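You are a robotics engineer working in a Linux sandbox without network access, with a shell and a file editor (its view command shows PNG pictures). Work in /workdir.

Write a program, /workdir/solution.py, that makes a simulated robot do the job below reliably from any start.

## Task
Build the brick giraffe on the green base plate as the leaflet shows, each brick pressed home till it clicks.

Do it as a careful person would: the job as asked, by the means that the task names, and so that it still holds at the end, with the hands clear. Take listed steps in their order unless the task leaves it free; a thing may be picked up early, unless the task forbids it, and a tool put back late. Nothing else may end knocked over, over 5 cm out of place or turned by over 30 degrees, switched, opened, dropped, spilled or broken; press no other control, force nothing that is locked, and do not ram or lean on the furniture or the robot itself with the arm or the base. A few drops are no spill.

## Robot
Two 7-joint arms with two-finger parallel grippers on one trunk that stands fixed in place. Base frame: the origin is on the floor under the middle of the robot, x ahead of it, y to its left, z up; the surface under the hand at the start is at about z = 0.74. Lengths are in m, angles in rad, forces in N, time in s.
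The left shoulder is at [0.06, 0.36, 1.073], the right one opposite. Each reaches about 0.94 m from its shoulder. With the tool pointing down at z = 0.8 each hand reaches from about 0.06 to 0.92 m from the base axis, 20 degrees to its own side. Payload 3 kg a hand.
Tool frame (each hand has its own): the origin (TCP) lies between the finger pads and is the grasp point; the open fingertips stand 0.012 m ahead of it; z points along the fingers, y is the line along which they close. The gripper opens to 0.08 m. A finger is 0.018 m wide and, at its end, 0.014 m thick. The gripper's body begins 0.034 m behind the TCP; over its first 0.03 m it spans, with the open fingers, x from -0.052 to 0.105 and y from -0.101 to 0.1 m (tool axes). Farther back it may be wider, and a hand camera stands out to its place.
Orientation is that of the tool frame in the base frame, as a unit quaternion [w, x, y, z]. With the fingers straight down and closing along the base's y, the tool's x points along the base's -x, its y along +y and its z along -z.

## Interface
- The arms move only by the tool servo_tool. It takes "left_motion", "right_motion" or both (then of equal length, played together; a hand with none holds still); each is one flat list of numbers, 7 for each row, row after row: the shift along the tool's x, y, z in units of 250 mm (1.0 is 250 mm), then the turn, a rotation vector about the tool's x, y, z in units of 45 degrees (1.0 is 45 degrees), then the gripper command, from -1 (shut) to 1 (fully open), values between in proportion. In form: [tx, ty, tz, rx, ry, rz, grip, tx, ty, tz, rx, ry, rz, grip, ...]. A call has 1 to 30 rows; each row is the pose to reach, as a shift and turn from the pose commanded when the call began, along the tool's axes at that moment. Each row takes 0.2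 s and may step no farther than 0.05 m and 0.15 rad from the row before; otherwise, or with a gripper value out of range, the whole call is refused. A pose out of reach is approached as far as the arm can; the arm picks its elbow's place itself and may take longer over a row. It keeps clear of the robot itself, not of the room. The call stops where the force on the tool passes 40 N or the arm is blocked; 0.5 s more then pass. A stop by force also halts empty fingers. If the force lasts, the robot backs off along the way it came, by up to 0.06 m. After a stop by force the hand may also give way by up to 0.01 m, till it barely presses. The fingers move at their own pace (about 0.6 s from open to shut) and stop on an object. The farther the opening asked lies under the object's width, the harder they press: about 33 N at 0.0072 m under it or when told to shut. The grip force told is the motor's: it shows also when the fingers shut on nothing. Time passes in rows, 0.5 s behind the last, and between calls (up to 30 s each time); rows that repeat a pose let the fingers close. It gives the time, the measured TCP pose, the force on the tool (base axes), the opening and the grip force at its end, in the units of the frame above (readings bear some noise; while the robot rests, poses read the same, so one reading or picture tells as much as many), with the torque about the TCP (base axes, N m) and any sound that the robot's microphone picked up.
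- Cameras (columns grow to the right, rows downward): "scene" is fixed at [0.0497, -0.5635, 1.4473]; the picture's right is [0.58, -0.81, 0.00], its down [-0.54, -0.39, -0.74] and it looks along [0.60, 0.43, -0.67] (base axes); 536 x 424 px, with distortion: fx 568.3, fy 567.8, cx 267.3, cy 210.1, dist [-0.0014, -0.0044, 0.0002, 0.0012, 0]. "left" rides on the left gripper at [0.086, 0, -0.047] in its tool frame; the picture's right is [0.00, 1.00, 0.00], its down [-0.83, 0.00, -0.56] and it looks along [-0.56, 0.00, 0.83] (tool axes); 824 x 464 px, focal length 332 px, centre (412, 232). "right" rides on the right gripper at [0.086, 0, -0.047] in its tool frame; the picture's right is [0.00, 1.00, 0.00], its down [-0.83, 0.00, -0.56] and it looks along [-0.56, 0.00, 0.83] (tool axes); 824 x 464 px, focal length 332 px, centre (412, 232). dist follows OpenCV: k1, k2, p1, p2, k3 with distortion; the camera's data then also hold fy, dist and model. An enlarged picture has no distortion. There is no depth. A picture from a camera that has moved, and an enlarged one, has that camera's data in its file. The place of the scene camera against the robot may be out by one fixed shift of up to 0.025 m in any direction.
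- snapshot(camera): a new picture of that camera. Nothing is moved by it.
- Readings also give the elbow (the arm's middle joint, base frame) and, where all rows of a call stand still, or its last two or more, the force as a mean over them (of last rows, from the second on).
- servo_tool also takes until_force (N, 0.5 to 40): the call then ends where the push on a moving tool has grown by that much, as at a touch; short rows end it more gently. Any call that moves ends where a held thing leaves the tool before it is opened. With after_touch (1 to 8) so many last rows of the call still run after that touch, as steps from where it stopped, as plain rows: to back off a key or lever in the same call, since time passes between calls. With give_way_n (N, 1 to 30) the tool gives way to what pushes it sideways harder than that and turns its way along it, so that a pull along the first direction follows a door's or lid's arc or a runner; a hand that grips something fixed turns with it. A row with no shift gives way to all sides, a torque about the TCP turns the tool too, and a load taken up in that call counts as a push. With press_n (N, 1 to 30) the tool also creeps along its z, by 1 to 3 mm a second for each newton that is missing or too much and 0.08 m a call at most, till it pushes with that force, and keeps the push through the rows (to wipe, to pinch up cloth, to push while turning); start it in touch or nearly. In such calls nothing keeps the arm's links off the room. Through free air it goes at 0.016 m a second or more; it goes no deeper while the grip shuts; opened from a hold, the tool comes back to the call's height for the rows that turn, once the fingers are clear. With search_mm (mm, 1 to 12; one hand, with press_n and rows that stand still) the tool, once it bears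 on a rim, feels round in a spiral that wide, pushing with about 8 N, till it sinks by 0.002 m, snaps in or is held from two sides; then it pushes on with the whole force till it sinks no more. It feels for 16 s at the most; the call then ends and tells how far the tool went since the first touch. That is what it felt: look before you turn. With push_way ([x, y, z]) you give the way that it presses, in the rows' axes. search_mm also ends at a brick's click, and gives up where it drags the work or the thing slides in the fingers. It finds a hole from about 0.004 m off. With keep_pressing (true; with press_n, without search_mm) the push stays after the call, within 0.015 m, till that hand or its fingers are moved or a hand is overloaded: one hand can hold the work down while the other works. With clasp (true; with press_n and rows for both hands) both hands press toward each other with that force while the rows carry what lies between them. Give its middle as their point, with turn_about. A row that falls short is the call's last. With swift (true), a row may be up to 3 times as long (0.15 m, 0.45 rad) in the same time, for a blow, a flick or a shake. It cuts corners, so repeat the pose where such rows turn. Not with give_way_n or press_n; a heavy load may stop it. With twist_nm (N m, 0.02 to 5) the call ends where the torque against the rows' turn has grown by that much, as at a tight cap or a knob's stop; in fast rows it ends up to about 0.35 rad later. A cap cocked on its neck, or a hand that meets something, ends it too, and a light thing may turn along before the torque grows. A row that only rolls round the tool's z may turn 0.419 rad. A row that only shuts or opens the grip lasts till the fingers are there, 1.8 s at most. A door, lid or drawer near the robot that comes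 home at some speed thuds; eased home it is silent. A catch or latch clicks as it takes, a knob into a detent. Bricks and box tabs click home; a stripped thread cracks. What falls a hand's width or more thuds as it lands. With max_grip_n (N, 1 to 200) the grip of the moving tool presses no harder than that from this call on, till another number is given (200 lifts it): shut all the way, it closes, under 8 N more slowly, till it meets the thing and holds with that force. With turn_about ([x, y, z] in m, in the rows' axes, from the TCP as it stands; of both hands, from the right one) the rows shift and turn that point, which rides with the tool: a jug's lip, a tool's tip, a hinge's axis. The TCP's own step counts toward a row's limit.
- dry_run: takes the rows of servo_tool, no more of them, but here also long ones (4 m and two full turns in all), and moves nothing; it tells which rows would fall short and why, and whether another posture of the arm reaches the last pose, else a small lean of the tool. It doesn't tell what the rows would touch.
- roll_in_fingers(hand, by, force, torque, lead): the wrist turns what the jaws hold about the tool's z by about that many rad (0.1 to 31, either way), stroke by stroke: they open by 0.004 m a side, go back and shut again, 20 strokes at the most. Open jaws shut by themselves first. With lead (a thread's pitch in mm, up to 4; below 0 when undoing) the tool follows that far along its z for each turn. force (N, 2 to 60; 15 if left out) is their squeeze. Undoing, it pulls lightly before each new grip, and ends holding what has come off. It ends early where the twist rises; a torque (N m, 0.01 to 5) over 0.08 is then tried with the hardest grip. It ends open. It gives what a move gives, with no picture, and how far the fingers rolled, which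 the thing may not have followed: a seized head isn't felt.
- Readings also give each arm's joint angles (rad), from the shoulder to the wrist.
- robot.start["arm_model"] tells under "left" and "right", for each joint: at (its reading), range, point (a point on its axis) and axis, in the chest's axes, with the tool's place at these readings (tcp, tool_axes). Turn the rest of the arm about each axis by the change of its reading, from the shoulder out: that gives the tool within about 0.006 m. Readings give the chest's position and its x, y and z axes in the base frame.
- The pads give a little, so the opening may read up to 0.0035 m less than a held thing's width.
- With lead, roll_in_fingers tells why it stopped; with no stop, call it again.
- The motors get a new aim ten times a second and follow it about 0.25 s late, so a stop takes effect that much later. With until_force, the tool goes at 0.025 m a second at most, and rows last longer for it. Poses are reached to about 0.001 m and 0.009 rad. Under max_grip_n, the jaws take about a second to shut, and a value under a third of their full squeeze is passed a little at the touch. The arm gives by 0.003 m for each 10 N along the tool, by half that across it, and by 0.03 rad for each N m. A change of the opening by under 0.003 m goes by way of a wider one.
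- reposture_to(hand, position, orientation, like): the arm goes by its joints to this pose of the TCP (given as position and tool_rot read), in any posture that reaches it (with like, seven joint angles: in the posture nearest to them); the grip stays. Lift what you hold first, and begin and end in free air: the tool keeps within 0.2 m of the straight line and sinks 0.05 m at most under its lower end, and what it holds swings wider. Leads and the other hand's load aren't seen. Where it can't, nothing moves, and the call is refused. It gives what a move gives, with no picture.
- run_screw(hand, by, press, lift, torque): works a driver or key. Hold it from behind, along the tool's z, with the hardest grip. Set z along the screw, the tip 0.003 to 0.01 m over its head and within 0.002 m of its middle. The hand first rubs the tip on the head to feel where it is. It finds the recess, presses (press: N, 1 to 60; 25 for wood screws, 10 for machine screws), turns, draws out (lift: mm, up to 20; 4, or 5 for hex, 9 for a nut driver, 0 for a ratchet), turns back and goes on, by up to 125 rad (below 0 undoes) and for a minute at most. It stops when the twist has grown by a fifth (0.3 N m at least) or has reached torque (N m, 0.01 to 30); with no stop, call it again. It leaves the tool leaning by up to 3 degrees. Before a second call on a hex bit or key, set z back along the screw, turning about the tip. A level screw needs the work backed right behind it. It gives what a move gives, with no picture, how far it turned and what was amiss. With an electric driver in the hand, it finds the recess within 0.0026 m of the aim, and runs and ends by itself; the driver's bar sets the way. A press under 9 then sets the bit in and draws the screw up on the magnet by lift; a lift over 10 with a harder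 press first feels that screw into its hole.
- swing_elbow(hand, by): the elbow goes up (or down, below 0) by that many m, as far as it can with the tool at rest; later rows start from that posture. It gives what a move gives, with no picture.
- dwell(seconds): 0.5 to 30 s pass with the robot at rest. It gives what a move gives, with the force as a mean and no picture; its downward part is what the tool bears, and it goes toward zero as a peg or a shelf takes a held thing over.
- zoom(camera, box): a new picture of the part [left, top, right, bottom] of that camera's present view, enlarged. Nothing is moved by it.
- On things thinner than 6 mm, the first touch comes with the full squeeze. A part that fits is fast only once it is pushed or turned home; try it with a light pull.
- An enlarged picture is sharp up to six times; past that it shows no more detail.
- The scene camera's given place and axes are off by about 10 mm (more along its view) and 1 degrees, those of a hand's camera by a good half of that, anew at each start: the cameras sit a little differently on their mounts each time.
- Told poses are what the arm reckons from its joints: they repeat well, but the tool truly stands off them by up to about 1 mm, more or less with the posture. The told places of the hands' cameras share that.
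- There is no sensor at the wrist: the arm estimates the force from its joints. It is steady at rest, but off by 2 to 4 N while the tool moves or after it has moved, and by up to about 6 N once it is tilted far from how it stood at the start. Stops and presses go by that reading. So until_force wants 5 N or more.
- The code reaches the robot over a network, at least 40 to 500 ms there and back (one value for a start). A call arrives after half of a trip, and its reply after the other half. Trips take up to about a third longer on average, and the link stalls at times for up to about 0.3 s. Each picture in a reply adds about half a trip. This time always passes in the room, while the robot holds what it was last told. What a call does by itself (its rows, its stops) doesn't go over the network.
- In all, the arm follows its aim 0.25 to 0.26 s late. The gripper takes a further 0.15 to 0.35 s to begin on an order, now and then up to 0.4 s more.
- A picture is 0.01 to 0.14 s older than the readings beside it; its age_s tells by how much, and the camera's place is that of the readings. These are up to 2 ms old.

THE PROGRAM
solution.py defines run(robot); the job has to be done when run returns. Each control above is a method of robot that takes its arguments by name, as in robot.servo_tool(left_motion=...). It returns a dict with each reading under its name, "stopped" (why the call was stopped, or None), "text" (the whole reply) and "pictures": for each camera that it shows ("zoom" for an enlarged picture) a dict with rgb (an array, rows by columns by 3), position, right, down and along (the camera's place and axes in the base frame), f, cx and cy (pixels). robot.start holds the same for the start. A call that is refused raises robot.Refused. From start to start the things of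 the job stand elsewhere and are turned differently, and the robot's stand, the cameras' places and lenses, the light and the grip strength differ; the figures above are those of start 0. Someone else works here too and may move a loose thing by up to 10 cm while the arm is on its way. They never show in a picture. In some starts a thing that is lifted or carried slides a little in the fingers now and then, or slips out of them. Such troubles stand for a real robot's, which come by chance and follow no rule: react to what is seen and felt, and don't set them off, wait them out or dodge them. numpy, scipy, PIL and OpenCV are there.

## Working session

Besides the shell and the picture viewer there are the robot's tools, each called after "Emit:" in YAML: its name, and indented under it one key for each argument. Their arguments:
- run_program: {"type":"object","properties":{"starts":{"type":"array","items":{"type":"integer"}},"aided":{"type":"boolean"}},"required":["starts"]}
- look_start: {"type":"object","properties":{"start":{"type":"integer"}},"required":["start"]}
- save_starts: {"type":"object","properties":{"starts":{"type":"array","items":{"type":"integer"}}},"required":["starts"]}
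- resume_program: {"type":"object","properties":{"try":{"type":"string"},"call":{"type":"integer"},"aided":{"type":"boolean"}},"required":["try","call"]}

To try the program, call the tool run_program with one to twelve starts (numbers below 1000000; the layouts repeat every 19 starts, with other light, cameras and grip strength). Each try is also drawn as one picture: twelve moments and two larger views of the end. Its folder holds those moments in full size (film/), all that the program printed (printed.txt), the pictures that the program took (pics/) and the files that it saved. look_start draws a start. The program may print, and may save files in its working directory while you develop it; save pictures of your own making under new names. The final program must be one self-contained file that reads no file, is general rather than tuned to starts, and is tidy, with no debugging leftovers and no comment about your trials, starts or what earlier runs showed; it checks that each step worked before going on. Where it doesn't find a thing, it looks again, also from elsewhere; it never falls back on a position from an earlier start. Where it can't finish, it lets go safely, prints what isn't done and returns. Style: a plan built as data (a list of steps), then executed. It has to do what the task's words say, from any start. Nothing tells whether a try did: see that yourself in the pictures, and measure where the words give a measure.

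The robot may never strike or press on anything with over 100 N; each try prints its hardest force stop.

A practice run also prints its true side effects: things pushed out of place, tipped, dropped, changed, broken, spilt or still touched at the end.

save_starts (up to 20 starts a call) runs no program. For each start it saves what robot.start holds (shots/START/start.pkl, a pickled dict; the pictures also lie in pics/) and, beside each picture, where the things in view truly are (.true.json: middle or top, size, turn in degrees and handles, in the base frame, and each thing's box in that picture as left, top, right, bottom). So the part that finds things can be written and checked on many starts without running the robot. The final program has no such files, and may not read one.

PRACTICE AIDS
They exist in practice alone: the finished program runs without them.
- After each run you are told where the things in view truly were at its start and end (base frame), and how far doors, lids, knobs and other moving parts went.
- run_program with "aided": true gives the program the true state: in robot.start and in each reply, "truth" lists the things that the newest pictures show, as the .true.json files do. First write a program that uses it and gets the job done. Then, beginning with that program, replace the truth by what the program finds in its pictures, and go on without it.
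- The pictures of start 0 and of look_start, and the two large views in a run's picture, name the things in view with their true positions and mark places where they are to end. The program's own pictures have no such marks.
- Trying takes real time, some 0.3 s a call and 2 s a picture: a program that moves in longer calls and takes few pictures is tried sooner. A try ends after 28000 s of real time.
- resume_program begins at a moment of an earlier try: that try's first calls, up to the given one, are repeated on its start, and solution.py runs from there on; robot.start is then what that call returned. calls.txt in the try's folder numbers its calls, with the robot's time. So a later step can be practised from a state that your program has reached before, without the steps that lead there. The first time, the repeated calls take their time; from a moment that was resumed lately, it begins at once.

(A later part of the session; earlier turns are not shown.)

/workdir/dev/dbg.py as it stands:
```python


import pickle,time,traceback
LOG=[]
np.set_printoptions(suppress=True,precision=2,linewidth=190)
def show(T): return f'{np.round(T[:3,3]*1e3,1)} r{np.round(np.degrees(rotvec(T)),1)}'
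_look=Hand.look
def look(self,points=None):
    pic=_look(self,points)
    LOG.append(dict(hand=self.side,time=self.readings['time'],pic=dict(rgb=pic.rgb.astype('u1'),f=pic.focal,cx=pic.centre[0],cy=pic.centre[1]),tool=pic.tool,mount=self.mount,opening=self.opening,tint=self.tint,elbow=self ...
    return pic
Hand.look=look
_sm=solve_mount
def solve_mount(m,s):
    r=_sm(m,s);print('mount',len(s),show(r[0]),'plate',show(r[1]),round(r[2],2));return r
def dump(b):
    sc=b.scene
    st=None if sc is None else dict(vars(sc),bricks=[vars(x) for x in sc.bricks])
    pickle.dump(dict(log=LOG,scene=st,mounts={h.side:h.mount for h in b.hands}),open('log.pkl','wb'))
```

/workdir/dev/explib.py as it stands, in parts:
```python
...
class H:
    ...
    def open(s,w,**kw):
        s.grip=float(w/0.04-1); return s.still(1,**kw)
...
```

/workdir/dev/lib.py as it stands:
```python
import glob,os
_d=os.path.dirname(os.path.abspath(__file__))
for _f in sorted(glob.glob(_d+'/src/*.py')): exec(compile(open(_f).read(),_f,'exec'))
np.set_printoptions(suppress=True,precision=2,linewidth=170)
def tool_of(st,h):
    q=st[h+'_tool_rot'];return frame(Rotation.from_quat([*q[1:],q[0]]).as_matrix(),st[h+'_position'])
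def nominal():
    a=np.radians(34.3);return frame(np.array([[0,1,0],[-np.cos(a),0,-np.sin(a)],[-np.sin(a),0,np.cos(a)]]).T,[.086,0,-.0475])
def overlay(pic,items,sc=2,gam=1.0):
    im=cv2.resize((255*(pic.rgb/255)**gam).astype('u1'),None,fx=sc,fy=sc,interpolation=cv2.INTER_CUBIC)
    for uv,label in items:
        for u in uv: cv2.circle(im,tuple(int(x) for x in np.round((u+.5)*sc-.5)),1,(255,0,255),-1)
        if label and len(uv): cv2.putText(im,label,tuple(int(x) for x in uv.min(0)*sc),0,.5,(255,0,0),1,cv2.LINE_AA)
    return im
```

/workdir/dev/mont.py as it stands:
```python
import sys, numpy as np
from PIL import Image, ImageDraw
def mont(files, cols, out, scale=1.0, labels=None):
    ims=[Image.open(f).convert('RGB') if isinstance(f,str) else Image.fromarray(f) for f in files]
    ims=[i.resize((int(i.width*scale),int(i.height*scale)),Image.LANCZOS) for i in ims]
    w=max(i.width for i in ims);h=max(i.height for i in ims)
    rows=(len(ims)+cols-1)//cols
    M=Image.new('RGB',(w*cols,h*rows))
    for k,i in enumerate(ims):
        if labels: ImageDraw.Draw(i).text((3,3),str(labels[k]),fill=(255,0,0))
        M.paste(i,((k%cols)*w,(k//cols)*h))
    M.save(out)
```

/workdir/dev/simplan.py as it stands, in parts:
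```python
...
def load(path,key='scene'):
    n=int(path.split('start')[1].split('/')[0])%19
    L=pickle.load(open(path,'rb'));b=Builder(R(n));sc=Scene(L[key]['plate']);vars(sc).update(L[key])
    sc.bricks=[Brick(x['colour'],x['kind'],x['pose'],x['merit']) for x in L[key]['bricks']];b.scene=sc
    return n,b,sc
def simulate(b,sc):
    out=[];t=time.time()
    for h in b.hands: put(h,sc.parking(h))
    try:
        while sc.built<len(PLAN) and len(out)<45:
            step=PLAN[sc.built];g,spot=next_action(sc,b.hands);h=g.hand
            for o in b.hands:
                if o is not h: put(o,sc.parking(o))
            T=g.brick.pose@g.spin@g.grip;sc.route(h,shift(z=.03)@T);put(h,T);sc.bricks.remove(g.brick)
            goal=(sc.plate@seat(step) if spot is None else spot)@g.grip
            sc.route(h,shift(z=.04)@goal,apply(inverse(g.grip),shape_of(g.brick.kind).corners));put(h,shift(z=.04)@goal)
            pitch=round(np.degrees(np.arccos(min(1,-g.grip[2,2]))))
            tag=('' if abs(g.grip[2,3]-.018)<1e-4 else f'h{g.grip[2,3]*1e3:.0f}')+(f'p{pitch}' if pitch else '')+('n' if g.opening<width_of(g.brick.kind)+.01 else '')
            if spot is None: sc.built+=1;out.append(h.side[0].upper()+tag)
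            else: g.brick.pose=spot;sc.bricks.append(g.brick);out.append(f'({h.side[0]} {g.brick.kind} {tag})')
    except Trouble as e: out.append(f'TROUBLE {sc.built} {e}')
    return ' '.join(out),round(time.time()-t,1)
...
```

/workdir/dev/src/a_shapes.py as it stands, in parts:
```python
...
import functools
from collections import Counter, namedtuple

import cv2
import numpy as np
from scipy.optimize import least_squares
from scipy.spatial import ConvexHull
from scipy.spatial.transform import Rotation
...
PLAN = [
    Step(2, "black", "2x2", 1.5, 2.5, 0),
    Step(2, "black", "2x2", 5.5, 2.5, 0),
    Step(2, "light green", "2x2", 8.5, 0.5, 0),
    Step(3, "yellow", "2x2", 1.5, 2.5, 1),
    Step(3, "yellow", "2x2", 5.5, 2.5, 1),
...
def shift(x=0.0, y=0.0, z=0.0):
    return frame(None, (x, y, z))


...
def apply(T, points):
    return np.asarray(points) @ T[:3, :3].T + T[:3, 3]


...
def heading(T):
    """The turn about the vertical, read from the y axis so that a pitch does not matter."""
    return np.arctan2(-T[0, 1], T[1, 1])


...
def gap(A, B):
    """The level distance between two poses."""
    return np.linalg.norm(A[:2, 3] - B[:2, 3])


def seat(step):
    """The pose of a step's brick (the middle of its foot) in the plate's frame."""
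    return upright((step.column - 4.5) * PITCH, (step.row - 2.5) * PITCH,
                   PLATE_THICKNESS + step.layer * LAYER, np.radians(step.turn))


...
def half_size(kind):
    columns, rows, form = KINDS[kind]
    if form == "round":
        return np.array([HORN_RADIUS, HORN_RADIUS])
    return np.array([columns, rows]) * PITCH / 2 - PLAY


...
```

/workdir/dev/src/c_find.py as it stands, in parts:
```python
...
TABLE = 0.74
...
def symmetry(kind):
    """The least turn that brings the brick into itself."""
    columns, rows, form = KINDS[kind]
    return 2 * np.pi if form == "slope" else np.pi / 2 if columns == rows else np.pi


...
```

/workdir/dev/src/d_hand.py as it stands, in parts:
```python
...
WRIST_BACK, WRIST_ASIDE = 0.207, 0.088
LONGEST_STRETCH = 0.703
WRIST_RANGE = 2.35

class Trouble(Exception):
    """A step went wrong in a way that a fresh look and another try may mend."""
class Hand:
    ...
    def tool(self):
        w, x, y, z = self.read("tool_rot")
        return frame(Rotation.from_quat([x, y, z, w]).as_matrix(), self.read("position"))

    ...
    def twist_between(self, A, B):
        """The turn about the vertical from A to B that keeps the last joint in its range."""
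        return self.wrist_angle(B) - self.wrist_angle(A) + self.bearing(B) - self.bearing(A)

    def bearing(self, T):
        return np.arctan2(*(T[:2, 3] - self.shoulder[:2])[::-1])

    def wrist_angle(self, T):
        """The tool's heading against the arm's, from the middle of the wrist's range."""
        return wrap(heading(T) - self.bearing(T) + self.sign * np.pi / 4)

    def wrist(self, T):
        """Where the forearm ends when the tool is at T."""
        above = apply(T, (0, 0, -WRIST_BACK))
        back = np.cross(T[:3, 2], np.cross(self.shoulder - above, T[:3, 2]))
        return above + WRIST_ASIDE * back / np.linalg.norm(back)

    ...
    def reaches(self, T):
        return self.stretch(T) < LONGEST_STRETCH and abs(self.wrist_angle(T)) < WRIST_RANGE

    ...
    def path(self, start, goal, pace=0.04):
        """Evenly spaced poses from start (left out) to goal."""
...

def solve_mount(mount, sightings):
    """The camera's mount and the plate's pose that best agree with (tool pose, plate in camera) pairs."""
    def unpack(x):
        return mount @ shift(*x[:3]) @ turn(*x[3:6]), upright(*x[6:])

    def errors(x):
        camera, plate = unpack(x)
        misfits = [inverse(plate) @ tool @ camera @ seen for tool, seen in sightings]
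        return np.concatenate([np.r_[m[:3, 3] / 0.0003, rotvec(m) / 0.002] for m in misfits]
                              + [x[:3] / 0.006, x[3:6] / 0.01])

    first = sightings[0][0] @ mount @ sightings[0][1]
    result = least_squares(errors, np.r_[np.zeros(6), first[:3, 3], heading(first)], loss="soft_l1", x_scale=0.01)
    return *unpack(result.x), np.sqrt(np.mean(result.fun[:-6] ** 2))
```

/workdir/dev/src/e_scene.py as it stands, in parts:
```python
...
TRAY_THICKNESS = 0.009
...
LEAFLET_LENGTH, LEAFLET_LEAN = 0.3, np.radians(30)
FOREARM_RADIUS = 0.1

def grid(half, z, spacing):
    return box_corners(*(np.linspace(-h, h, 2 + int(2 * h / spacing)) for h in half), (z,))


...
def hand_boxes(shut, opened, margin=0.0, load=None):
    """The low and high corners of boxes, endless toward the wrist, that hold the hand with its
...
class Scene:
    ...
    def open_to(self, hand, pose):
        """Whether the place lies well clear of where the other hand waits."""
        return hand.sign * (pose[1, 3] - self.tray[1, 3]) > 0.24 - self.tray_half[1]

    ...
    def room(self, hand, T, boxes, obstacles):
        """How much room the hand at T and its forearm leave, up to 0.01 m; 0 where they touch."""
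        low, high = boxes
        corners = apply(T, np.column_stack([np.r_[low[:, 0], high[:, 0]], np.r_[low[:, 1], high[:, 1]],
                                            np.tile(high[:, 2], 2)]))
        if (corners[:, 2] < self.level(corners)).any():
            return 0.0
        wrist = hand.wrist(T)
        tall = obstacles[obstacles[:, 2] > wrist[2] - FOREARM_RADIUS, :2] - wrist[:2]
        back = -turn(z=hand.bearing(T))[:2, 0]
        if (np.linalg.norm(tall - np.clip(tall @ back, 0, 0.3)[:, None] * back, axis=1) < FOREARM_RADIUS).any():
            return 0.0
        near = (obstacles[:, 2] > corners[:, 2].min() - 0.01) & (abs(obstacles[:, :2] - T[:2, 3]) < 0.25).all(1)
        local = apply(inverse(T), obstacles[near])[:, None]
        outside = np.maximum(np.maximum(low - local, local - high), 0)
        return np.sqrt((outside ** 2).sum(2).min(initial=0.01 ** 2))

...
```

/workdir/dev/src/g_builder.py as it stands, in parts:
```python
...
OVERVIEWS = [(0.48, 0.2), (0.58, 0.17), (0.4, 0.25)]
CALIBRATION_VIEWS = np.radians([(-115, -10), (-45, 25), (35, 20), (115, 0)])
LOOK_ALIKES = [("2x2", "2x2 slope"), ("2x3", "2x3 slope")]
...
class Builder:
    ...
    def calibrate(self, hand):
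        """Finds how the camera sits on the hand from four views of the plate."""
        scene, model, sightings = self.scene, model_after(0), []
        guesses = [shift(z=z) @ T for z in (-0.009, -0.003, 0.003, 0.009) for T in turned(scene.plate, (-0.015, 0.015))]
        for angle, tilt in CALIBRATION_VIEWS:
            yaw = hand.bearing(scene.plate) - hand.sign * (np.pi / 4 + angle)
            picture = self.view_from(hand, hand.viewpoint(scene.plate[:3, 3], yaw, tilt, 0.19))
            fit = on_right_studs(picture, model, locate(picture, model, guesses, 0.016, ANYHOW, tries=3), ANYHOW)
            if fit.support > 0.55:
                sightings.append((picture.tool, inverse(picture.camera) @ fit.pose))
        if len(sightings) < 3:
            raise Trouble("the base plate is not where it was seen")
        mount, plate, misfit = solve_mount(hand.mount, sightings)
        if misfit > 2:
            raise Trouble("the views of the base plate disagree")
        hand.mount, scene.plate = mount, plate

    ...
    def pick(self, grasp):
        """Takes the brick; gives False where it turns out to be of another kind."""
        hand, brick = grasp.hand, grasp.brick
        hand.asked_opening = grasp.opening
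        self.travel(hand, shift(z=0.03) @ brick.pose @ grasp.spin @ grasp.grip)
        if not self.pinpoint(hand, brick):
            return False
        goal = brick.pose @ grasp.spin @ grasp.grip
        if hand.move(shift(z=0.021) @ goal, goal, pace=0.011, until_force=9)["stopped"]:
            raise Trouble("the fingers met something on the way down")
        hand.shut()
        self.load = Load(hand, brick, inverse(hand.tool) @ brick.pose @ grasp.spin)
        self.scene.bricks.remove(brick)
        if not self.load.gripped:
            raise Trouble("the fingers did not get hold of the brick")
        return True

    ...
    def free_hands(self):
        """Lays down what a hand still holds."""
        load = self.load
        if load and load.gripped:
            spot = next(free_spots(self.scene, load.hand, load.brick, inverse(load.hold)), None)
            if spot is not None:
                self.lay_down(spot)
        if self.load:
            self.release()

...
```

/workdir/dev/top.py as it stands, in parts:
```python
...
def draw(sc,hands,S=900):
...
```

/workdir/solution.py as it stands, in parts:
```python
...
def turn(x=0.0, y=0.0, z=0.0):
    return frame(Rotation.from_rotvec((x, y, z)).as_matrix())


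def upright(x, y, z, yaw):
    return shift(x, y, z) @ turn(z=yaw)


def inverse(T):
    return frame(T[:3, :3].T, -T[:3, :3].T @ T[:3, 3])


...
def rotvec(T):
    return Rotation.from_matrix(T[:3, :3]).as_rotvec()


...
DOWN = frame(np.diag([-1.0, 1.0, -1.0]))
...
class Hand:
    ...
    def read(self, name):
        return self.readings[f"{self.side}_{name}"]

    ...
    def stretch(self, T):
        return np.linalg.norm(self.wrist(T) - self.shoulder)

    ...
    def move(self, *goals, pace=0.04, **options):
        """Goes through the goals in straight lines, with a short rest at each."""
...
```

View /workdir/dev/m1.png

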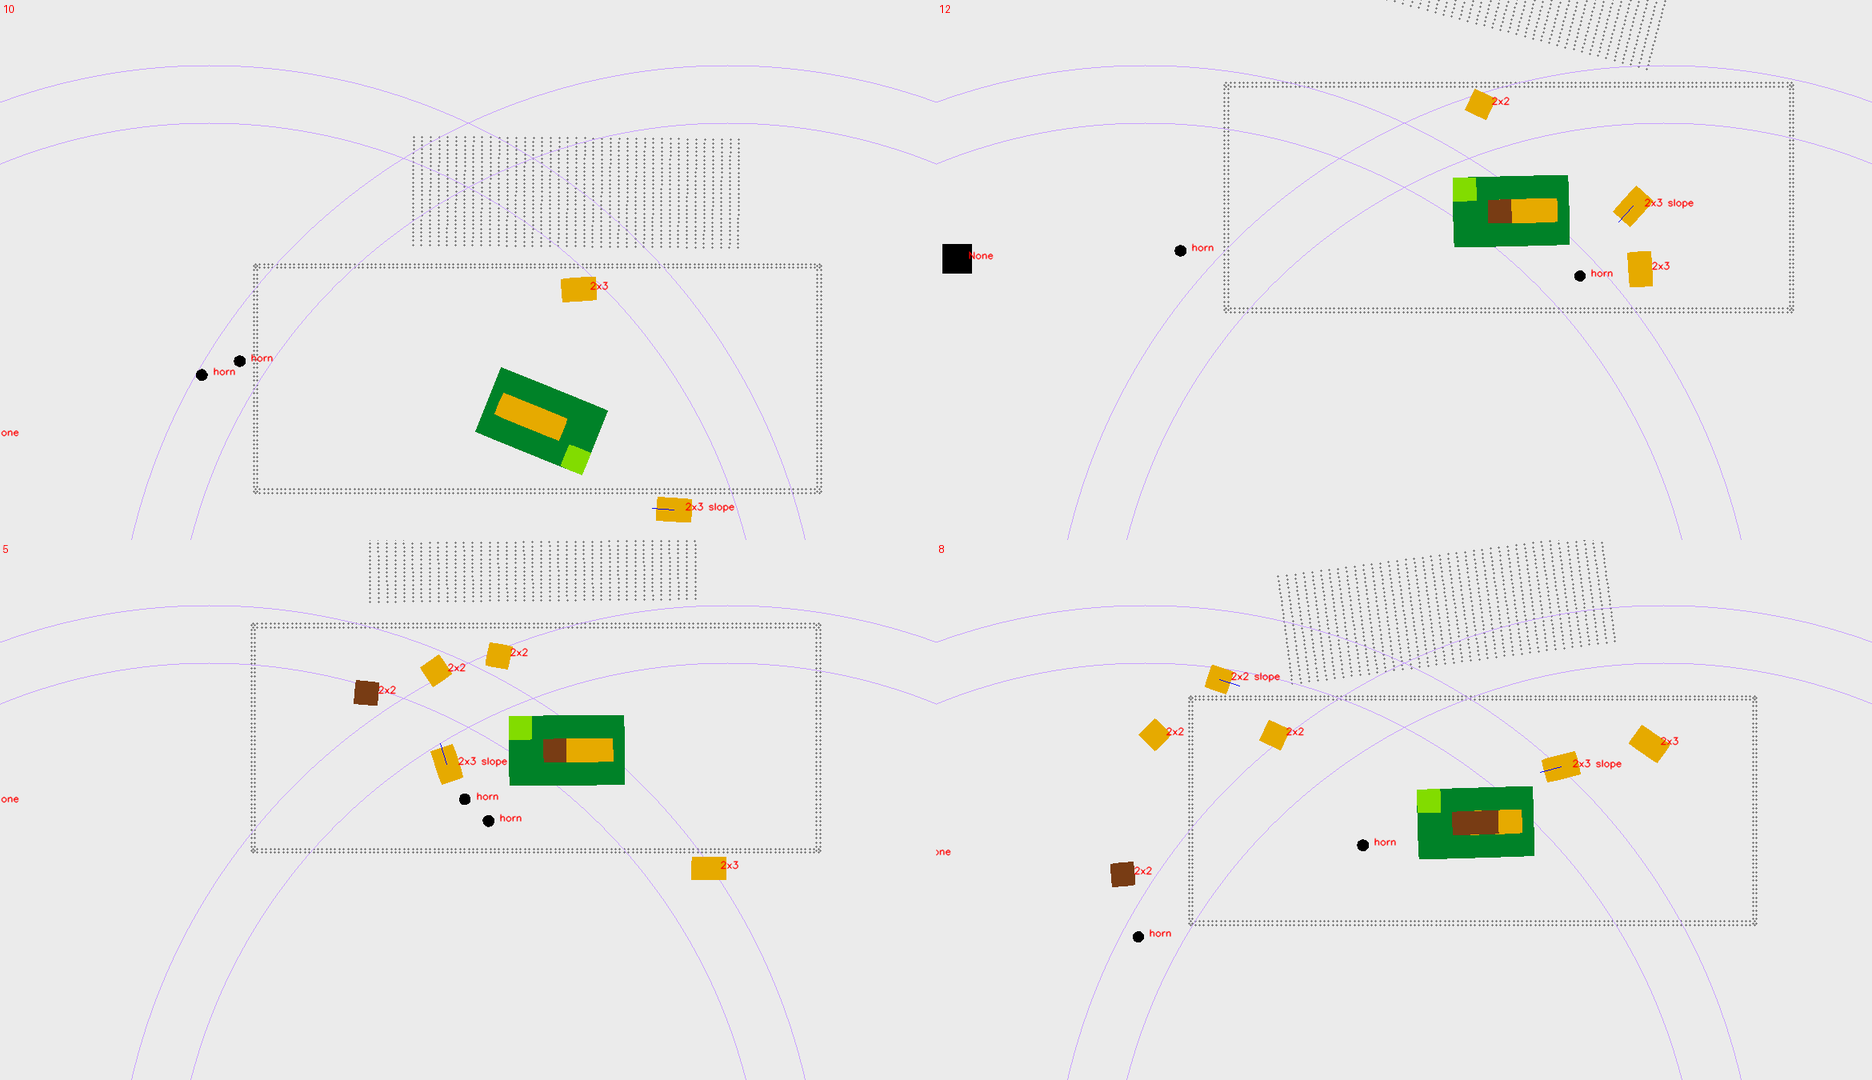

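```bash
cd /workdir && cat > dev/exp4.py <<'E'
def run(robot):
    b=Builder(robot);l,r=b.hands
    def dry(h,poses):
        back,rows=inverse(h.tool),[]
        for T in poses:
            st=back@T;rows+=[*st[:3,3]/.25,*rotvec(st)/(np.pi/4),1]
        return robot.dry_run(**{f'{h.side}_motion':[float(v) for v in rows]})['text']
    l.move(upright(.46,.4,1.1,0)@DOWN)
    h=r
    for rad,bear,pitch in((.4,.3,0),(.6,.5,0),(.76,.4,0),(.83,.4,.45),(.86,.4,.6)):
        p=h.shoulder[:2]+rad*np.array([np.cos(bear),np.sin(bear)])
        h.move(upright(*h.shoulder[:2]+min(rad,.7)*np.array([np.cos(bear),np.sin(bear)]),.95,bear+np.pi/4)@DOWN)
        for sg in(1,-1):
            if pitch and sg<0: continue
            A=np.arange(0,3.5,.125)*sg
            P=[upright(*p,.8,bear)@turn(y=-pitch)@turn(z=np.pi/4+a)@DOWN for a in A]
            print(rad,pitch,sg,round(h.stretch(P[0]),3),dry(h,P)[:420].replace('\n',' | '))
E
python3 - <<'E'
s=open('/workdir/dev/src/g_builder.py').read()
E
cat dev/src/*.py dev/exp4.py > solution.py
```

```text
(no output)
```

Emit:
run_program:
  starts: [12]

```text
start 12: the program ran to its end; ended at 14 s after 14 calls; force stops 0; side effects: none; picture: runs/009_start12/film.png
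truly, at the start (base frame, m): green base plate middle [0.707, -0.148, 0.754], turned 91.0 degrees; black two-by-two brick middle [0.838, -0.433, 0.761], turned -1.0 degrees; black two-by-two brick middle [0.616, -0.491, 0.761], turned 56.0 degrees; light green two-by-two brick middle [0.837, -0.292, 0.761], turned 22.0 degrees; yellow two-by-two brick middle [0.541, -0.498, 0.752], turned 37.0 degrees; yellow two-by-two brick middle [0.829, -0.219, 0.761], turned 139.0 degrees; yellow two-by-two brick middle [0.718, -0.024, 0.761], turned -6.0 degrees; yellow two-by-two brick middle [0.606, -0.401, 0.761], turned 42.0 degrees; yellow two-by-six brick middle [0.748, 0.323, 0.752], turned 41.0 degrees; yellow two-by-two sloped brick middle [0.543, 0.201, 0.752], turned 80.0 degrees; brown two-by-two brick middle [0.803, 0.128, 0.761], turned 95.0 degrees; yellow two-by-two brick middle [0.856, -0.105, 0.761], turned -115.0 degrees; yellow two-by-two sloped brick middle [0.839, 0.019, 0.761], turned -29.0 degrees; brown two-by-two brick middle [0.829, -0.372, 0.761], turned 139.0 degrees; yellow two-by-two brick middle [0.679, 0.22, 0.761], turned 138.0 degrees; brown two-by-two brick middle [0.622, -0.091, 0.761], turned 136.0 degrees
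truly, at the end (base frame, m): green base plate middle [0.707, -0.148, 0.754], turned 91.0 degrees; light green two-by-two brick middle [0.837, -0.292, 0.761], turned 22.0 degrees; yellow two-by-two brick middle [0.541, -0.498, 0.752], turned 37.0 degrees; yellow two-by-two brick middle [0.829, -0.219, 0.761], turned 139.0 degrees; yellow two-by-two brick middle [0.718, -0.024, 0.761], turned -6.0 degrees; yellow two-by-six brick middle [0.748, 0.323, 0.752], turned 41.0 degrees; yellow two-by-two sloped brick middle [0.543, 0.201, 0.752], turned 80.0 degrees; brown two-by-two brick middle [0.803, 0.128, 0.761], turned 95.0 degrees; yellow two-by-two brick middle [0.856, -0.105, 0.761], turned -115.0 degrees; yellow two-by-two sloped brick middle [0.839, 0.019, 0.761], turned -29.0 degrees; brown two-by-two brick middle [0.829, -0.372, 0.761], turned 139.0 degrees; yellow two-by-two brick middle [0.679, 0.22, 0.761], turned 138.0 degrees; brown two-by-two brick middle [0.622, -0.091, 0.761], turned 136.0 degrees; yellow two-by-two brick middle [0.589, 0.347, 0.752], turned -89.0 degrees; yellow two-by-three sloped brick middle [0.612, -0.155, 0.761], turned -144.0 degrees; black round brick middle [0.652, 0.312, 0.752], turned 15.0 degrees
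0.4 0 1 0.319 every row is in reach
0.4 0 -1 0.319 every row is in reach
0.6 0 1 0.516 every row is in reach
0.6 0 -1 0.516 every row is in reach
0.76 0 1 0.675 every row is in reach
0.76 0 -1 0.675 every row is in reach
0.83 0.45 1 0.672 right hand would fall short: row 27 (row 27: the arm is stretched; short by 0.002 m and 4.102 rad; another posture of the arm reaches the last pose)
0.86 0.6 1 0.687 right hand would fall short: row 27 (row 27: the arm is stretched; short by 0.001 m and 4.695 rad; another posture of the arm reaches the last pose)
```

```bash
cd /workdir && python3 - <<'E'
p='dev/src/d_hand.py';s=open(p).read()
s=s.replace('WRIST_RANGE = 2.35','WRIST_MIDDLE, WRIST_RANGE = 1.05, 2.55').replace('LONGEST_STRETCH = 0.703','LONGEST_STRETCH = 0.706')
s=s.replace('self.sign * np.pi / 4)','self.sign * WRIST_MIDDLE)')
s=s.replace('''        back = np.cross(T[:3, 2], np.cross(self.shoulder - above, T[:3, 2]))
''','''        back = self.shoulder - above
        back -= (back @ T[:3, 2]) * T[:3, 2]
''')
s=s.replace('''                              + [x[:3] / 0.006, x[3:6] / 0.01])''','''                              + [x[:3] / 0.006, x[3:6] / 0.01, (x[8:9] - floor) / 0.0007])''')
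s=s.replace('def solve_mount(mount, sightings):','def solve_mount(mount, sightings, floor):').replace('result.fun[:-6]','result.fun[:-7]')
open(p,'w').write(s)
p='dev/src/g_builder.py';s=open(p).read()
s=s.replace('solve_mount(hand.mount, sightings)','solve_mount(hand.mount, sightings, TABLE + TRAY_THICKNESS)')
s=s.replace('CALIBRATION_VIEWS = np.radians([(-115, -10), (-45, 25), (35, 20), (115, 0)])','CALIBRATION_VIEWS = np.radians([(-70, -10), (0, 25), (80, 20), (160, 0)])')
s=s.replace('hand.sign * (np.pi / 4 + angle)','hand.sign * angle')
s=s.replace('''        if hand.move(shift(z=0.021) @ goal, goal, pace=0.011, until_force=9)["stopped"]:
            raise''','''        hand.move(shift(z=0.021) @ goal, goal, pace=0.011, until_force=9)
        if hand.tool[2, 3] > goal[2, 3] + 0.0025:
            raise''')
open(p,'w').write(s)
p='dev/dbg.py';s=open(p).read()
s=s.replace('def solve_mount(m,s):\n    r=_sm(m,s)','def solve_mount(m,s,f):\n    r=_sm(m,s,f)')
open(p,'w').write(s)
p='dev/src/e_scene.py';s=open(p).read()
s=s.replace('FOREARM_RADIUS = 0.1','FOREARM_DEPTH, FOREARM_WIDTH = 0.075, 0.12')
s=s.replace('wrist[2] - FOREARM_RADIUS','wrist[2] - FOREARM_DEPTH').replace('< FOREARM_RADIUS','< FOREARM_WIDTH')
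open(p,'w').write(s)
p='dev/src/a_shapes.py';s=open(p).read()
s=s.replace('from collections import Counter, namedtuple\n','from collections import Counter, namedtuple\nfrom itertools import islice\n')
open(p,'w').write(s)
E
cat > dev/src/f_planner.py <<'E'


# ------------------------------------------------------------------------------- choosing grasps

GRIP_HEIGHT = 0.0185
HOVER = 0.04

# The turn of the brick into itself (spin), the tool's pose in the frame so turned (grip), the
# opening on the way down, and how awkward all this is.
Grasp = namedtuple("Grasp", "hand brick spin grip opening cost")


def width_of(kind):
    return 2 * half_size(kind)[1]


def grips(quarter_turns, offsets, lifts, pitches=(0,)):
    """Poses of the tool in a brick's frame, each with its cost."""
    return [(shift(x, 0, GRIP_HEIGHT + lift) @ turn(z=k * np.pi / 2) @ turn(y=pitch) @ DOWN,
             abs(pitch) + 40 * lift + 10 * abs(x - offsets[0]))
            for pitch in pitches for lift in lifts for x in offsets for k in quarter_turns]


@functools.cache
def pressing_grips(step):
    return grips((0, 1, 2, 3) if step.kind in ("2x2", "horn") else (0, 2), [step.grip], (0, 0.003))


@functools.cache
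def carrying_grips(kind):
    """Grips that may also be off centre, high (beside the tray's rim) or pitched (far away)."""
    offsets = {"2x6": (0, -0.02, 0.02), "2x3": (0, -0.01, 0.01), "2x2 slope": (-0.005, -0.01),
               "2x3 slope": (-0.011, -0.017)}.get(kind, (0,))
    return grips((0, 2) if "slope" in kind else (0,), offsets, (0, 0.004, 0.008),
                 (0, -0.2, 0.2, -0.37, 0.37, -0.55))


def awkwardness(hand, T):
    """Grows toward the ends of the arm's reach and of the wrist's range."""
    return 6 * max(hand.stretch(T) - 0.64, 0) + 0.3 * max(abs(hand.wrist_angle(T)) - 1.6, 0)


def grasps(scene, hands, brick, choices, obstacles):
    """The ways to take the brick with one of the grips, the more promising first."""
    width, options = width_of(brick.kind), []
    spins = [turn(z=a) for a in np.arange(0, 6.2, np.pi / 6 if brick.kind == "horn" else symmetry(brick.kind))]
    for hand in hands:
        if scene.open_to(hand, brick.pose):
            options += [Grasp(hand, brick, spin, grip, width, cost + awkwardness(hand, T))
                        for grip, cost in choices for spin in spins if hand.reaches(T := brick.pose @ spin @ grip)]
    for grasp in sorted(options, key=lambda option: option.cost):
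        for spare in (0.014, 0.007):
            room = scene.room(grasp.hand, brick.pose @ grasp.spin @ grasp.grip, hand_boxes(width, width + spare), obstacles)
            if room:
                tightness = 60 * max(0.003 - room, 0) + 40 * (0.014 - spare)
                yield grasp._replace(opening=width + spare, cost=grasp.cost + tightness)
                break


def fits(scene, hand, kind, T, obstacles):
    """Whether the hand can bring such a brick to T and open there."""
    width = width_of(kind)
    return (hand.reaches(T) and hand.reaches(shift(z=HOVER) @ T) and scene.open_to(hand, T)
            and scene.room(hand, T, hand_boxes(width, width + 0.012), obstacles) > 0)


def building_grasps(scene, hands, brick, index):
    """The grasps with which a hand can both take the brick and press it on, as that step of the plan."""
    step, obstacles = PLAN[index], scene.obstacles([brick], index)
    goal = scene.plate @ seat(step)
    for hand in hands:
        choices = [(grip, cost + awkwardness(hand, goal @ grip)) for grip, cost in pressing_grips(step)
                   if fits(scene, hand, step.kind, goal @ grip, obstacles)]
        for grasp in grasps(scene, [hand], brick, choices, obstacles):
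            start, end = brick.pose @ grasp.spin @ grasp.grip, goal @ grasp.grip
            twist = abs(hand.twist_between(hand.tool, start)) + abs(hand.twist_between(start, end))
            resting = hand.tool[2, 3] > 1.07
            yield grasp._replace(cost=grasp.cost + 0.04 * twist + 0.2 * resting + gap(start, end))


def carrying_grasps(scene, hands, brick, built=None, without=()):
    """The few best grasps that only have to lift the brick, the best first."""
    found = grasps(scene, hands, brick, carrying_grips(brick.kind), scene.obstacles([brick, *without], built))
    return sorted(islice(found, 4), key=lambda grasp: grasp.cost)


def free_spots(scene, hand, brick, grip):
    """Poses on the tray, the nearest to the plate first, where the hand can put the brick down."""
    obstacles = scene.obstacles([brick])
    spots = apply(scene.tray, grid(scene.tray_half - 0.035, 0, 0.02))
    free = cKDTree(obstacles[:, :2]).query(spots[:, :2])[0]
    spots = spots[free > np.linalg.norm(half_size(brick.kind)) + 0.015]
    for spot in sorted(spots, key=lambda spot: np.linalg.norm(spot - scene.plate[:3, 3])):
        for angle in (0, 0.8, -0.8, 1.6, -1.6):
            pose = upright(*spot, hand.bearing(shift(*spot)) - hand.sign * WRIST_MIDDLE + angle - heading(grip))
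            if fits(scene, hand, brick.kind, pose @ grip, obstacles):
                yield pose


def handy(scene, hands, brick):
    """Whether the brick can be built in from where it lies, however late that may be."""
    steps = [k for k, step in enumerate(PLAN) if (step.colour, step.kind) == (brick.colour, brick.kind)]
    return any(building_grasps(scene, hands, brick, steps[-1]))


def endangered(scene, hands, brick, next_brick):
    """Whether building the next brick in would make it harder to get at this one."""
    now = carrying_grasps(scene, hands, brick)
    later = carrying_grasps(scene, hands, brick, scene.built + 1, [next_brick])
    return bool(now) and (not later or later[0].cost > now[0].cost + 0.15)


def better_place(scene, hands, brick, good):
    """A grasp and a free spot at which good() holds for the brick, or None."""
    lying = brick.pose
    options = [grasp for hand in hands for grasp in carrying_grasps(scene, [hand], brick)[:2]]
    try:
        for grasp in sorted(options, key=lambda option: option.cost):
            for brick.pose in free_spots(scene, grasp.hand, brick, grasp.grip):
                if good():
                    return grasp, brick.pose
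    finally:
        brick.pose = lying
    return None


def next_action(scene, hands):
    """The grasp to make next and the spot to lay that brick on; with no spot it is built in."""
    step = PLAN[scene.built]
    known = [b for b in scene.bricks if b.kind]
    wanted = [b for b in known if (b.colour, b.kind) == (step.colour, step.kind)]
    if not wanted:
        raise Trouble(f"no {step.colour} {step.kind} is to be seen")
    awkward = [b for b in known if not handy(scene, hands, b)]
    direct = min((grasp for brick in wanted for grasp in building_grasps(scene, hands, brick, scene.built)),
                 key=lambda grasp: grasp.cost - 0.5 * (grasp.brick in awkward), default=None)
    if direct:
        to_move = [b for b in awkward if b is not direct.brick and endangered(scene, hands, b, direct.brick)]
    else:
        distance = {b: min(gap(b.pose, w.pose) for w in wanted) for b in known}
        to_move = sorted((b for b in known if distance[b] < 0.09), key=lambda b: (distance[b], gap(b.pose, scene.plate)))
    for brick in to_move:
        found = better_place(scene, hands, brick, lambda: handy(scene, hands, brick))
        if found:
            return found
    if direct:
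        return direct, None
    raise Trouble(f"no {step.colour} {step.kind} can be taken")
E
sed -i 's/from scipy.spatial import ConvexHull/from scipy.spatial import ConvexHull, cKDTree/' dev/src/a_shapes.py
sed -i "s/abs(g.grip\[2,3\]-.018)/abs(g.grip[2,3]-GRIP_HEIGHT)/" dev/simplan.py
python3 dev/simplan.py runs/008_start{0,1,10,12,13}/log.pkl & python3 dev/simplan.py runs/008_start{2,3,5,6,8}/log.pkl; wait
```

```text
2 R R R (r 2x3 ) R R R R L L L R R L L R L R (r 2x3 slope h26) R L TROUBLE 19 no black horn is to be seen 4.5
3 R R R R R L L L L L L L L R (l 2x2 h26) (r horn ) L (l 2x2 p11) L R (r 2x3 slope ) R R L 6.4
5 (r 2x2 p11) R R R R R (l 2x2 p11) R (l 2x2 ) R (l 2x6 ) R (l 2x2 ) R R (l 2x2 slope ) R (l horn p11) R (l 2x2 slope ) R (l 2x3 slope ) TROUBLE 13 no yellow 2x2 can be taken 9.6
6 R R R R (r 2x3 slope ) R R L (r 2x6 ) R L L L L L L R L R R L (l horn p11) L 8.5
8 R R R R (r 2x3 slope ) R R R L L L L L TROUBLE 12 no yellow 2x2 slope can be taken 5.1
0 R R R R R R R L L R L L L L L L (r 2x3 ) R R L L 4.4
1 R R R R R R R L L R R L L L (r 2x3 ) L (l 2x2 h26) L R R L L 4.7
10 L R R (l 2x2 ) L L L R L R R L R L L L R TROUBLE 16 no yellow 2x3 can be taken 15.1
12 R R R (r 2x3 slope ) R (l 2x2 ) R R (r 2x2 h26) R TROUBLE 7 no yellow 2x6 can be taken 6.6
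13 R R R R R R R L L L (l 2x2 slope h26) L L TROUBLE 12 no yellow 2x2 slope is to be seen 3.5
```

```bash
cd /workdir && cat > dev/t11.py <<'E'
import sys;sys.path.insert(0,'dev')
from top import *
ims=[]
for n in(10,12,5,8):
    _,b,sc=load(f'runs/008_start{n}/log.pkl');simulate(b,sc);step=PLAN[sc.built];ims.append(draw(sc,b.hands))
    for br in sc.bricks:
        if (br.colour,br.kind)==(step.colour,step.kind):
            print(n,br.kind,br.pose[:3,3]*1e3,round(np.degrees(heading(br.pose))))
            for built in(0,4,8,sc.built):
              for h in b.hands:
                gs=carrying_grasps(sc,[h],br,built)
                if gs: print('  ',built,h.side,[(round(g.cost,2),round(np.degrees(np.arccos(min(1,-g.grip[2,2])))),round(g.grip[2,3]*1e3),len(list(free_spots(sc,h,br,g.grip))) if built==sc.built else '') for g in gs[:2]])
mont(ims,2,'dev/m1.png',.6)
E
python3 dev/t11.py
```

```text
10 2x3 [ 598.59 -153.59  747.52] 94
12 2x6 [747.94 324.77 739.41] 41
   0 left [(0.0, 0, 18, ''), (np.float64(0.06), 0, 18, '')]
   4 left [(0.0, 0, 18, ''), (np.float64(0.06), 0, 18, '')]
   8 left [(0.0, 0, 18, ''), (np.float64(0.06), 0, 18, '')]
   7 left [(0.0, 0, 18, 75), (np.float64(0.06), 0, 18, 75)]
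5 2x2 [839.65 -42.29 747.15] 79
5 2x2 [818.78  44.91 747.15] 35
8 2x2 slope [806.92 257.21 739.96] -109
```

View /workdir/dev/m1.png

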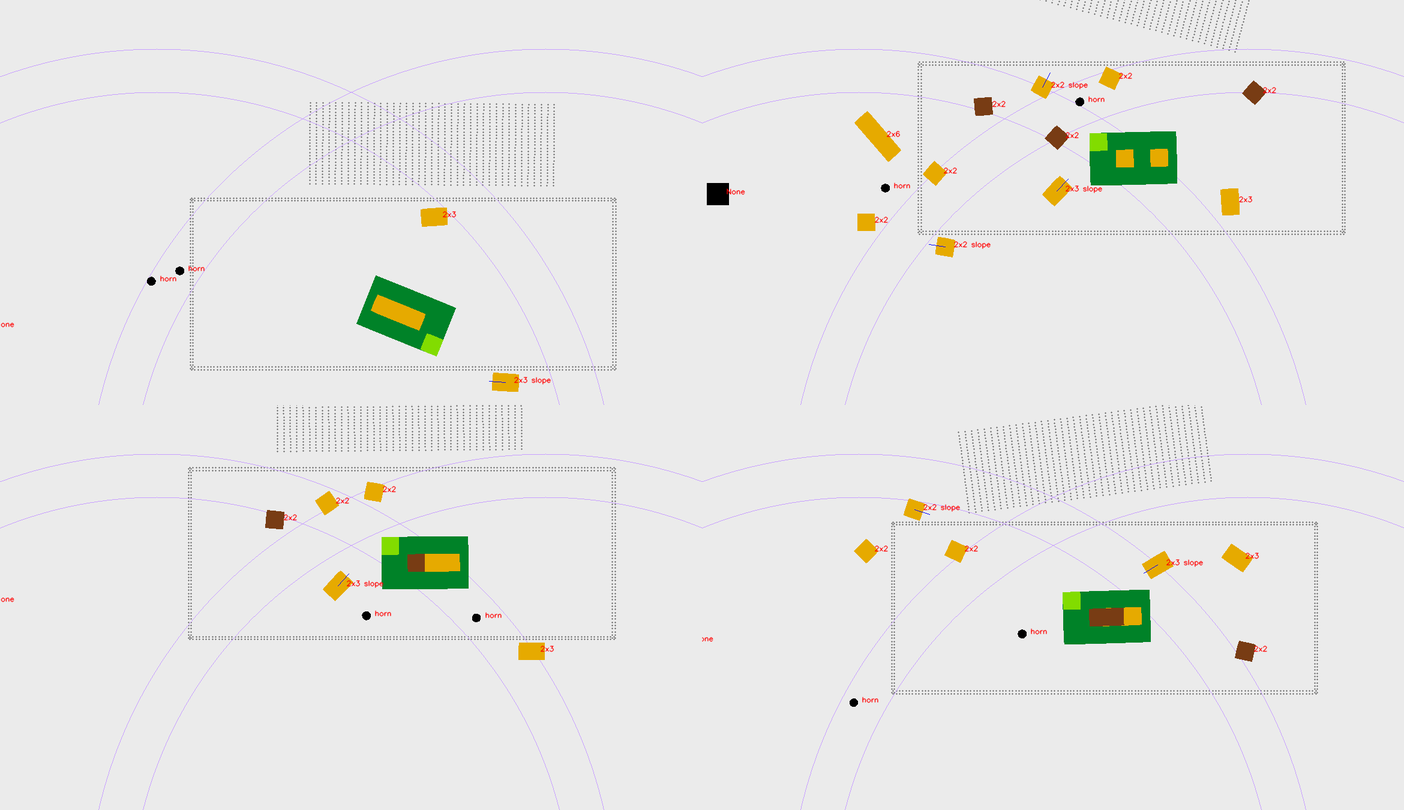

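```bash
cd /workdir && python3 - <<'E'
p='dev/src/f_planner.py';s=open(p).read()
def rep(a,b,n=1):
    global s
    assert a in s,a
    s=s.replace(a,b)
rep('''def width_of(kind):
    return 2 * half_size(kind)[1]
''','''def width_of(kind, grip):
    return 2 * half_size(kind)[abs(grip[:2, 1]).argmax()]
''')
rep('''def grips(quarter_turns, offsets, lifts, pitches=(0,)):
    """Poses of the tool in a brick's frame, each with its cost."""
    return [(shift(x, 0, GRIP_HEIGHT + lift) @ turn(z=k * np.pi / 2) @ turn(y=pitch) @ DOWN,
             abs(pitch) + 40 * lift + 10 * abs(x - offsets[0]))''','''def grips(quarter_turns, offsets, lifts, pitches=(0,)):
    """Poses of the tool in a brick's frame, each with its cost."""
    return [(shift(x, 0, GRIP_HEIGHT + lift) @ turn(z=k * np.pi / 2) @ turn(y=pitch) @ DOWN,
             abs(pitch) + 40 * lift - 180 * min(lift, 0) + 10 * abs(x - offsets[0]))''')
a=s.index('@functools.cache\ndef carrying_grips');b=s.index('def awkwardness')
s=s[:a]+'''@functools.cache
def carrying_grips(kind):
    """Grips that may also be off centre, lengthwise, high (beside the rim) or pitched (far away)."""
    lifts, pitches = (0, 0.004, 0.008), (0, -0.2, 0.2, -0.37, 0.37, 0.55)
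    if "slope" in kind:
        back = -half_size(kind)[0]
        return grips((0, 2), (back + 0.012, back + 0.007), lifts, pitches) + grips((1, 3), (0,), (-0.004,))
    if kind == "2x6":
        return grips((0,), (0, -0.02, 0.02), lifts, pitches)
    return grips((0, 1) if kind == "2x3" else (0,), (0,), lifts, pitches)


'''+s[b:]
rep('''    width, options = width_of(brick.kind), []
''','''    options = []
''')
rep('''Grasp(hand, brick, spin, grip, width, cost''','''Grasp(hand, brick, spin, grip, None, cost''')
rep('''        for spare in (0.014, 0.007):
            room = scene.room(grasp.hand, brick.pose @ grasp.spin @ grasp.grip, hand_boxes''','''        T, width = brick.pose @ grasp.spin @ grasp.grip, width_of(brick.kind, grasp.grip)
        for spare in (0.014, 0.007):
            room = scene.room(grasp.hand, T, hand_boxes''')
rep('''def fits(scene, hand, kind, T, obstacles):
    """Whether the hand can bring such a brick to T and open there."""
    width = width_of(kind)
''','''def fits(scene, hand, kind, pose, grip, obstacles):
    """Whether the hand can bring a brick to the pose and open there."""
    T, width = pose @ grip, width_of(kind, grip)
''')
rep('step.kind, goal @ grip, obstacles','step.kind, goal, grip, obstacles')
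a=s.index('def free_spots');b=s.index('def handy')
s=s[:a]+'''def free_spots(scene, hand, brick, grip, for_long):
    """Poses on the tray where the hand can put the brick down: near the plate or, if it is to lie
    there for long, on the hand's own side and clear of the giraffe to come."""
    obstacles = scene.obstacles([brick], len(PLAN) if for_long else None)
    spots = apply(scene.tray, grid(scene.tray_half - 0.035, 0, 0.02))
    free = cKDTree(obstacles[:, :2]).query(spots[:, :2])[0]
    wish = scene.plate[:3, 3] + for_long * np.array([-0.05, 0.25 * hand.sign, 0])
    for spot in sorted(spots[free > np.linalg.norm(half_size(brick.kind)) + 0.015], key=lambda p: np.linalg.norm(p - wish)):
        for angle in (0, 0.8, -0.8, 1.6, -1.6):
            pose = upright(*spot, hand.bearing(shift(*spot)) - hand.sign * WRIST_MIDDLE + angle - heading(grip))
            if fits(scene, hand, brick.kind, pose, grip, obstacles):
                yield pose


'''+s[b:]
a=s.index('def better_place');b=s.index('def next_action')
s=s[:a]+'''def better_place(scene, hands, brick, needed):
    """A grasp and a free spot for the brick, from which it can be built in if it is needed now; or None."""
    lying = brick.pose
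    options = [grasp for hand in hands for grasp in carrying_grasps(scene, [hand], brick)[:2]]
    try:
        for grasp in sorted(options, key=lambda option: option.cost):
            for brick.pose in free_spots(scene, grasp.hand, brick, grasp.grip, not needed):
                if any(building_grasps(scene, hands, brick, scene.built)) if needed else gap(brick.pose, lying) > 0.08:
                    return grasp, brick.pose
    finally:
        brick.pose = lying
    return None


'''+s[b:]
rep('''lambda: handy(scene, hands, brick))''','''not direct and brick in wanted)''')
open(p,'w').write(s)
p='dev/src/g_builder.py';s=open(p).read()
rep('width_of(brick.kind)','width_of(brick.kind, inverse(hold))')
rep('inverse(load.hold)), None)','inverse(load.hold), True), None)')
open(p,'w').write(s)
p='dev/simplan.py';s=open(p).read()
rep('width_of(g.brick.kind)','width_of(g.brick.kind,g.grip)')
open(p,'w').write(s)
E
python3 dev/simplan.py runs/008_start{0,1,10,12,13}/log.pkl & python3 dev/simplan.py runs/008_start{2,3,5,6,8}/log.pkl; wait
```

```text
0 R R R R R R R L L R L L L L L L (r 2x3 p11) R R L L 4.6
1 R R R R R R R L L R R L L L (r 2x3 ) L (l 2x2 h26) L R R L L 5.0
10 L R R (l 2x2 ) L L L R L R R L L L L (r 2x3 ) L R R (r 2x3 slope h26) R L L 6.2
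12 R R R (r 2x3 slope ) R (l 2x2 ) R R (l 2x2 ) R TROUBLE 7 no yellow 2x6 can be taken 4.4
13 R R R R R R R L L L (l 2x2 slope h26) L L TROUBLE 12 no yellow 2x2 slope is to be seen 3.4
2 R R R R R R R L L L R R L L R L (r 2x3 p11) R (r 2x3 slope h26) R L TROUBLE 19 no black horn is to be seen 5.1
3 R R R R R L L L L L L L L R (l 2x2 h26) (r horn ) L (l 2x2 p11) L R (r 2x3 slope ) R R L 6.7
5 (r 2x2 p11) R R R R R (l 2x2 p11) R (l 2x2 ) Rh22 (l 2x6 ) R (l 2x2 ) Rh22 R (l 2x2 slope ) Rh22 (l horn p11) R (l 2x2 slope ) R (l 2x3 slope ) TROUBLE 13 no yellow 2x2 can be taken 7.4
6 R R R R (r 2x3 slope ) R R L (r 2x6 ) R L L L L L L R L R R L (l horn p11) L 8.9
8 R R R R (r 2x3 slope ) R R R L L L L L TROUBLE 12 no yellow 2x2 slope can be taken 4.7
```

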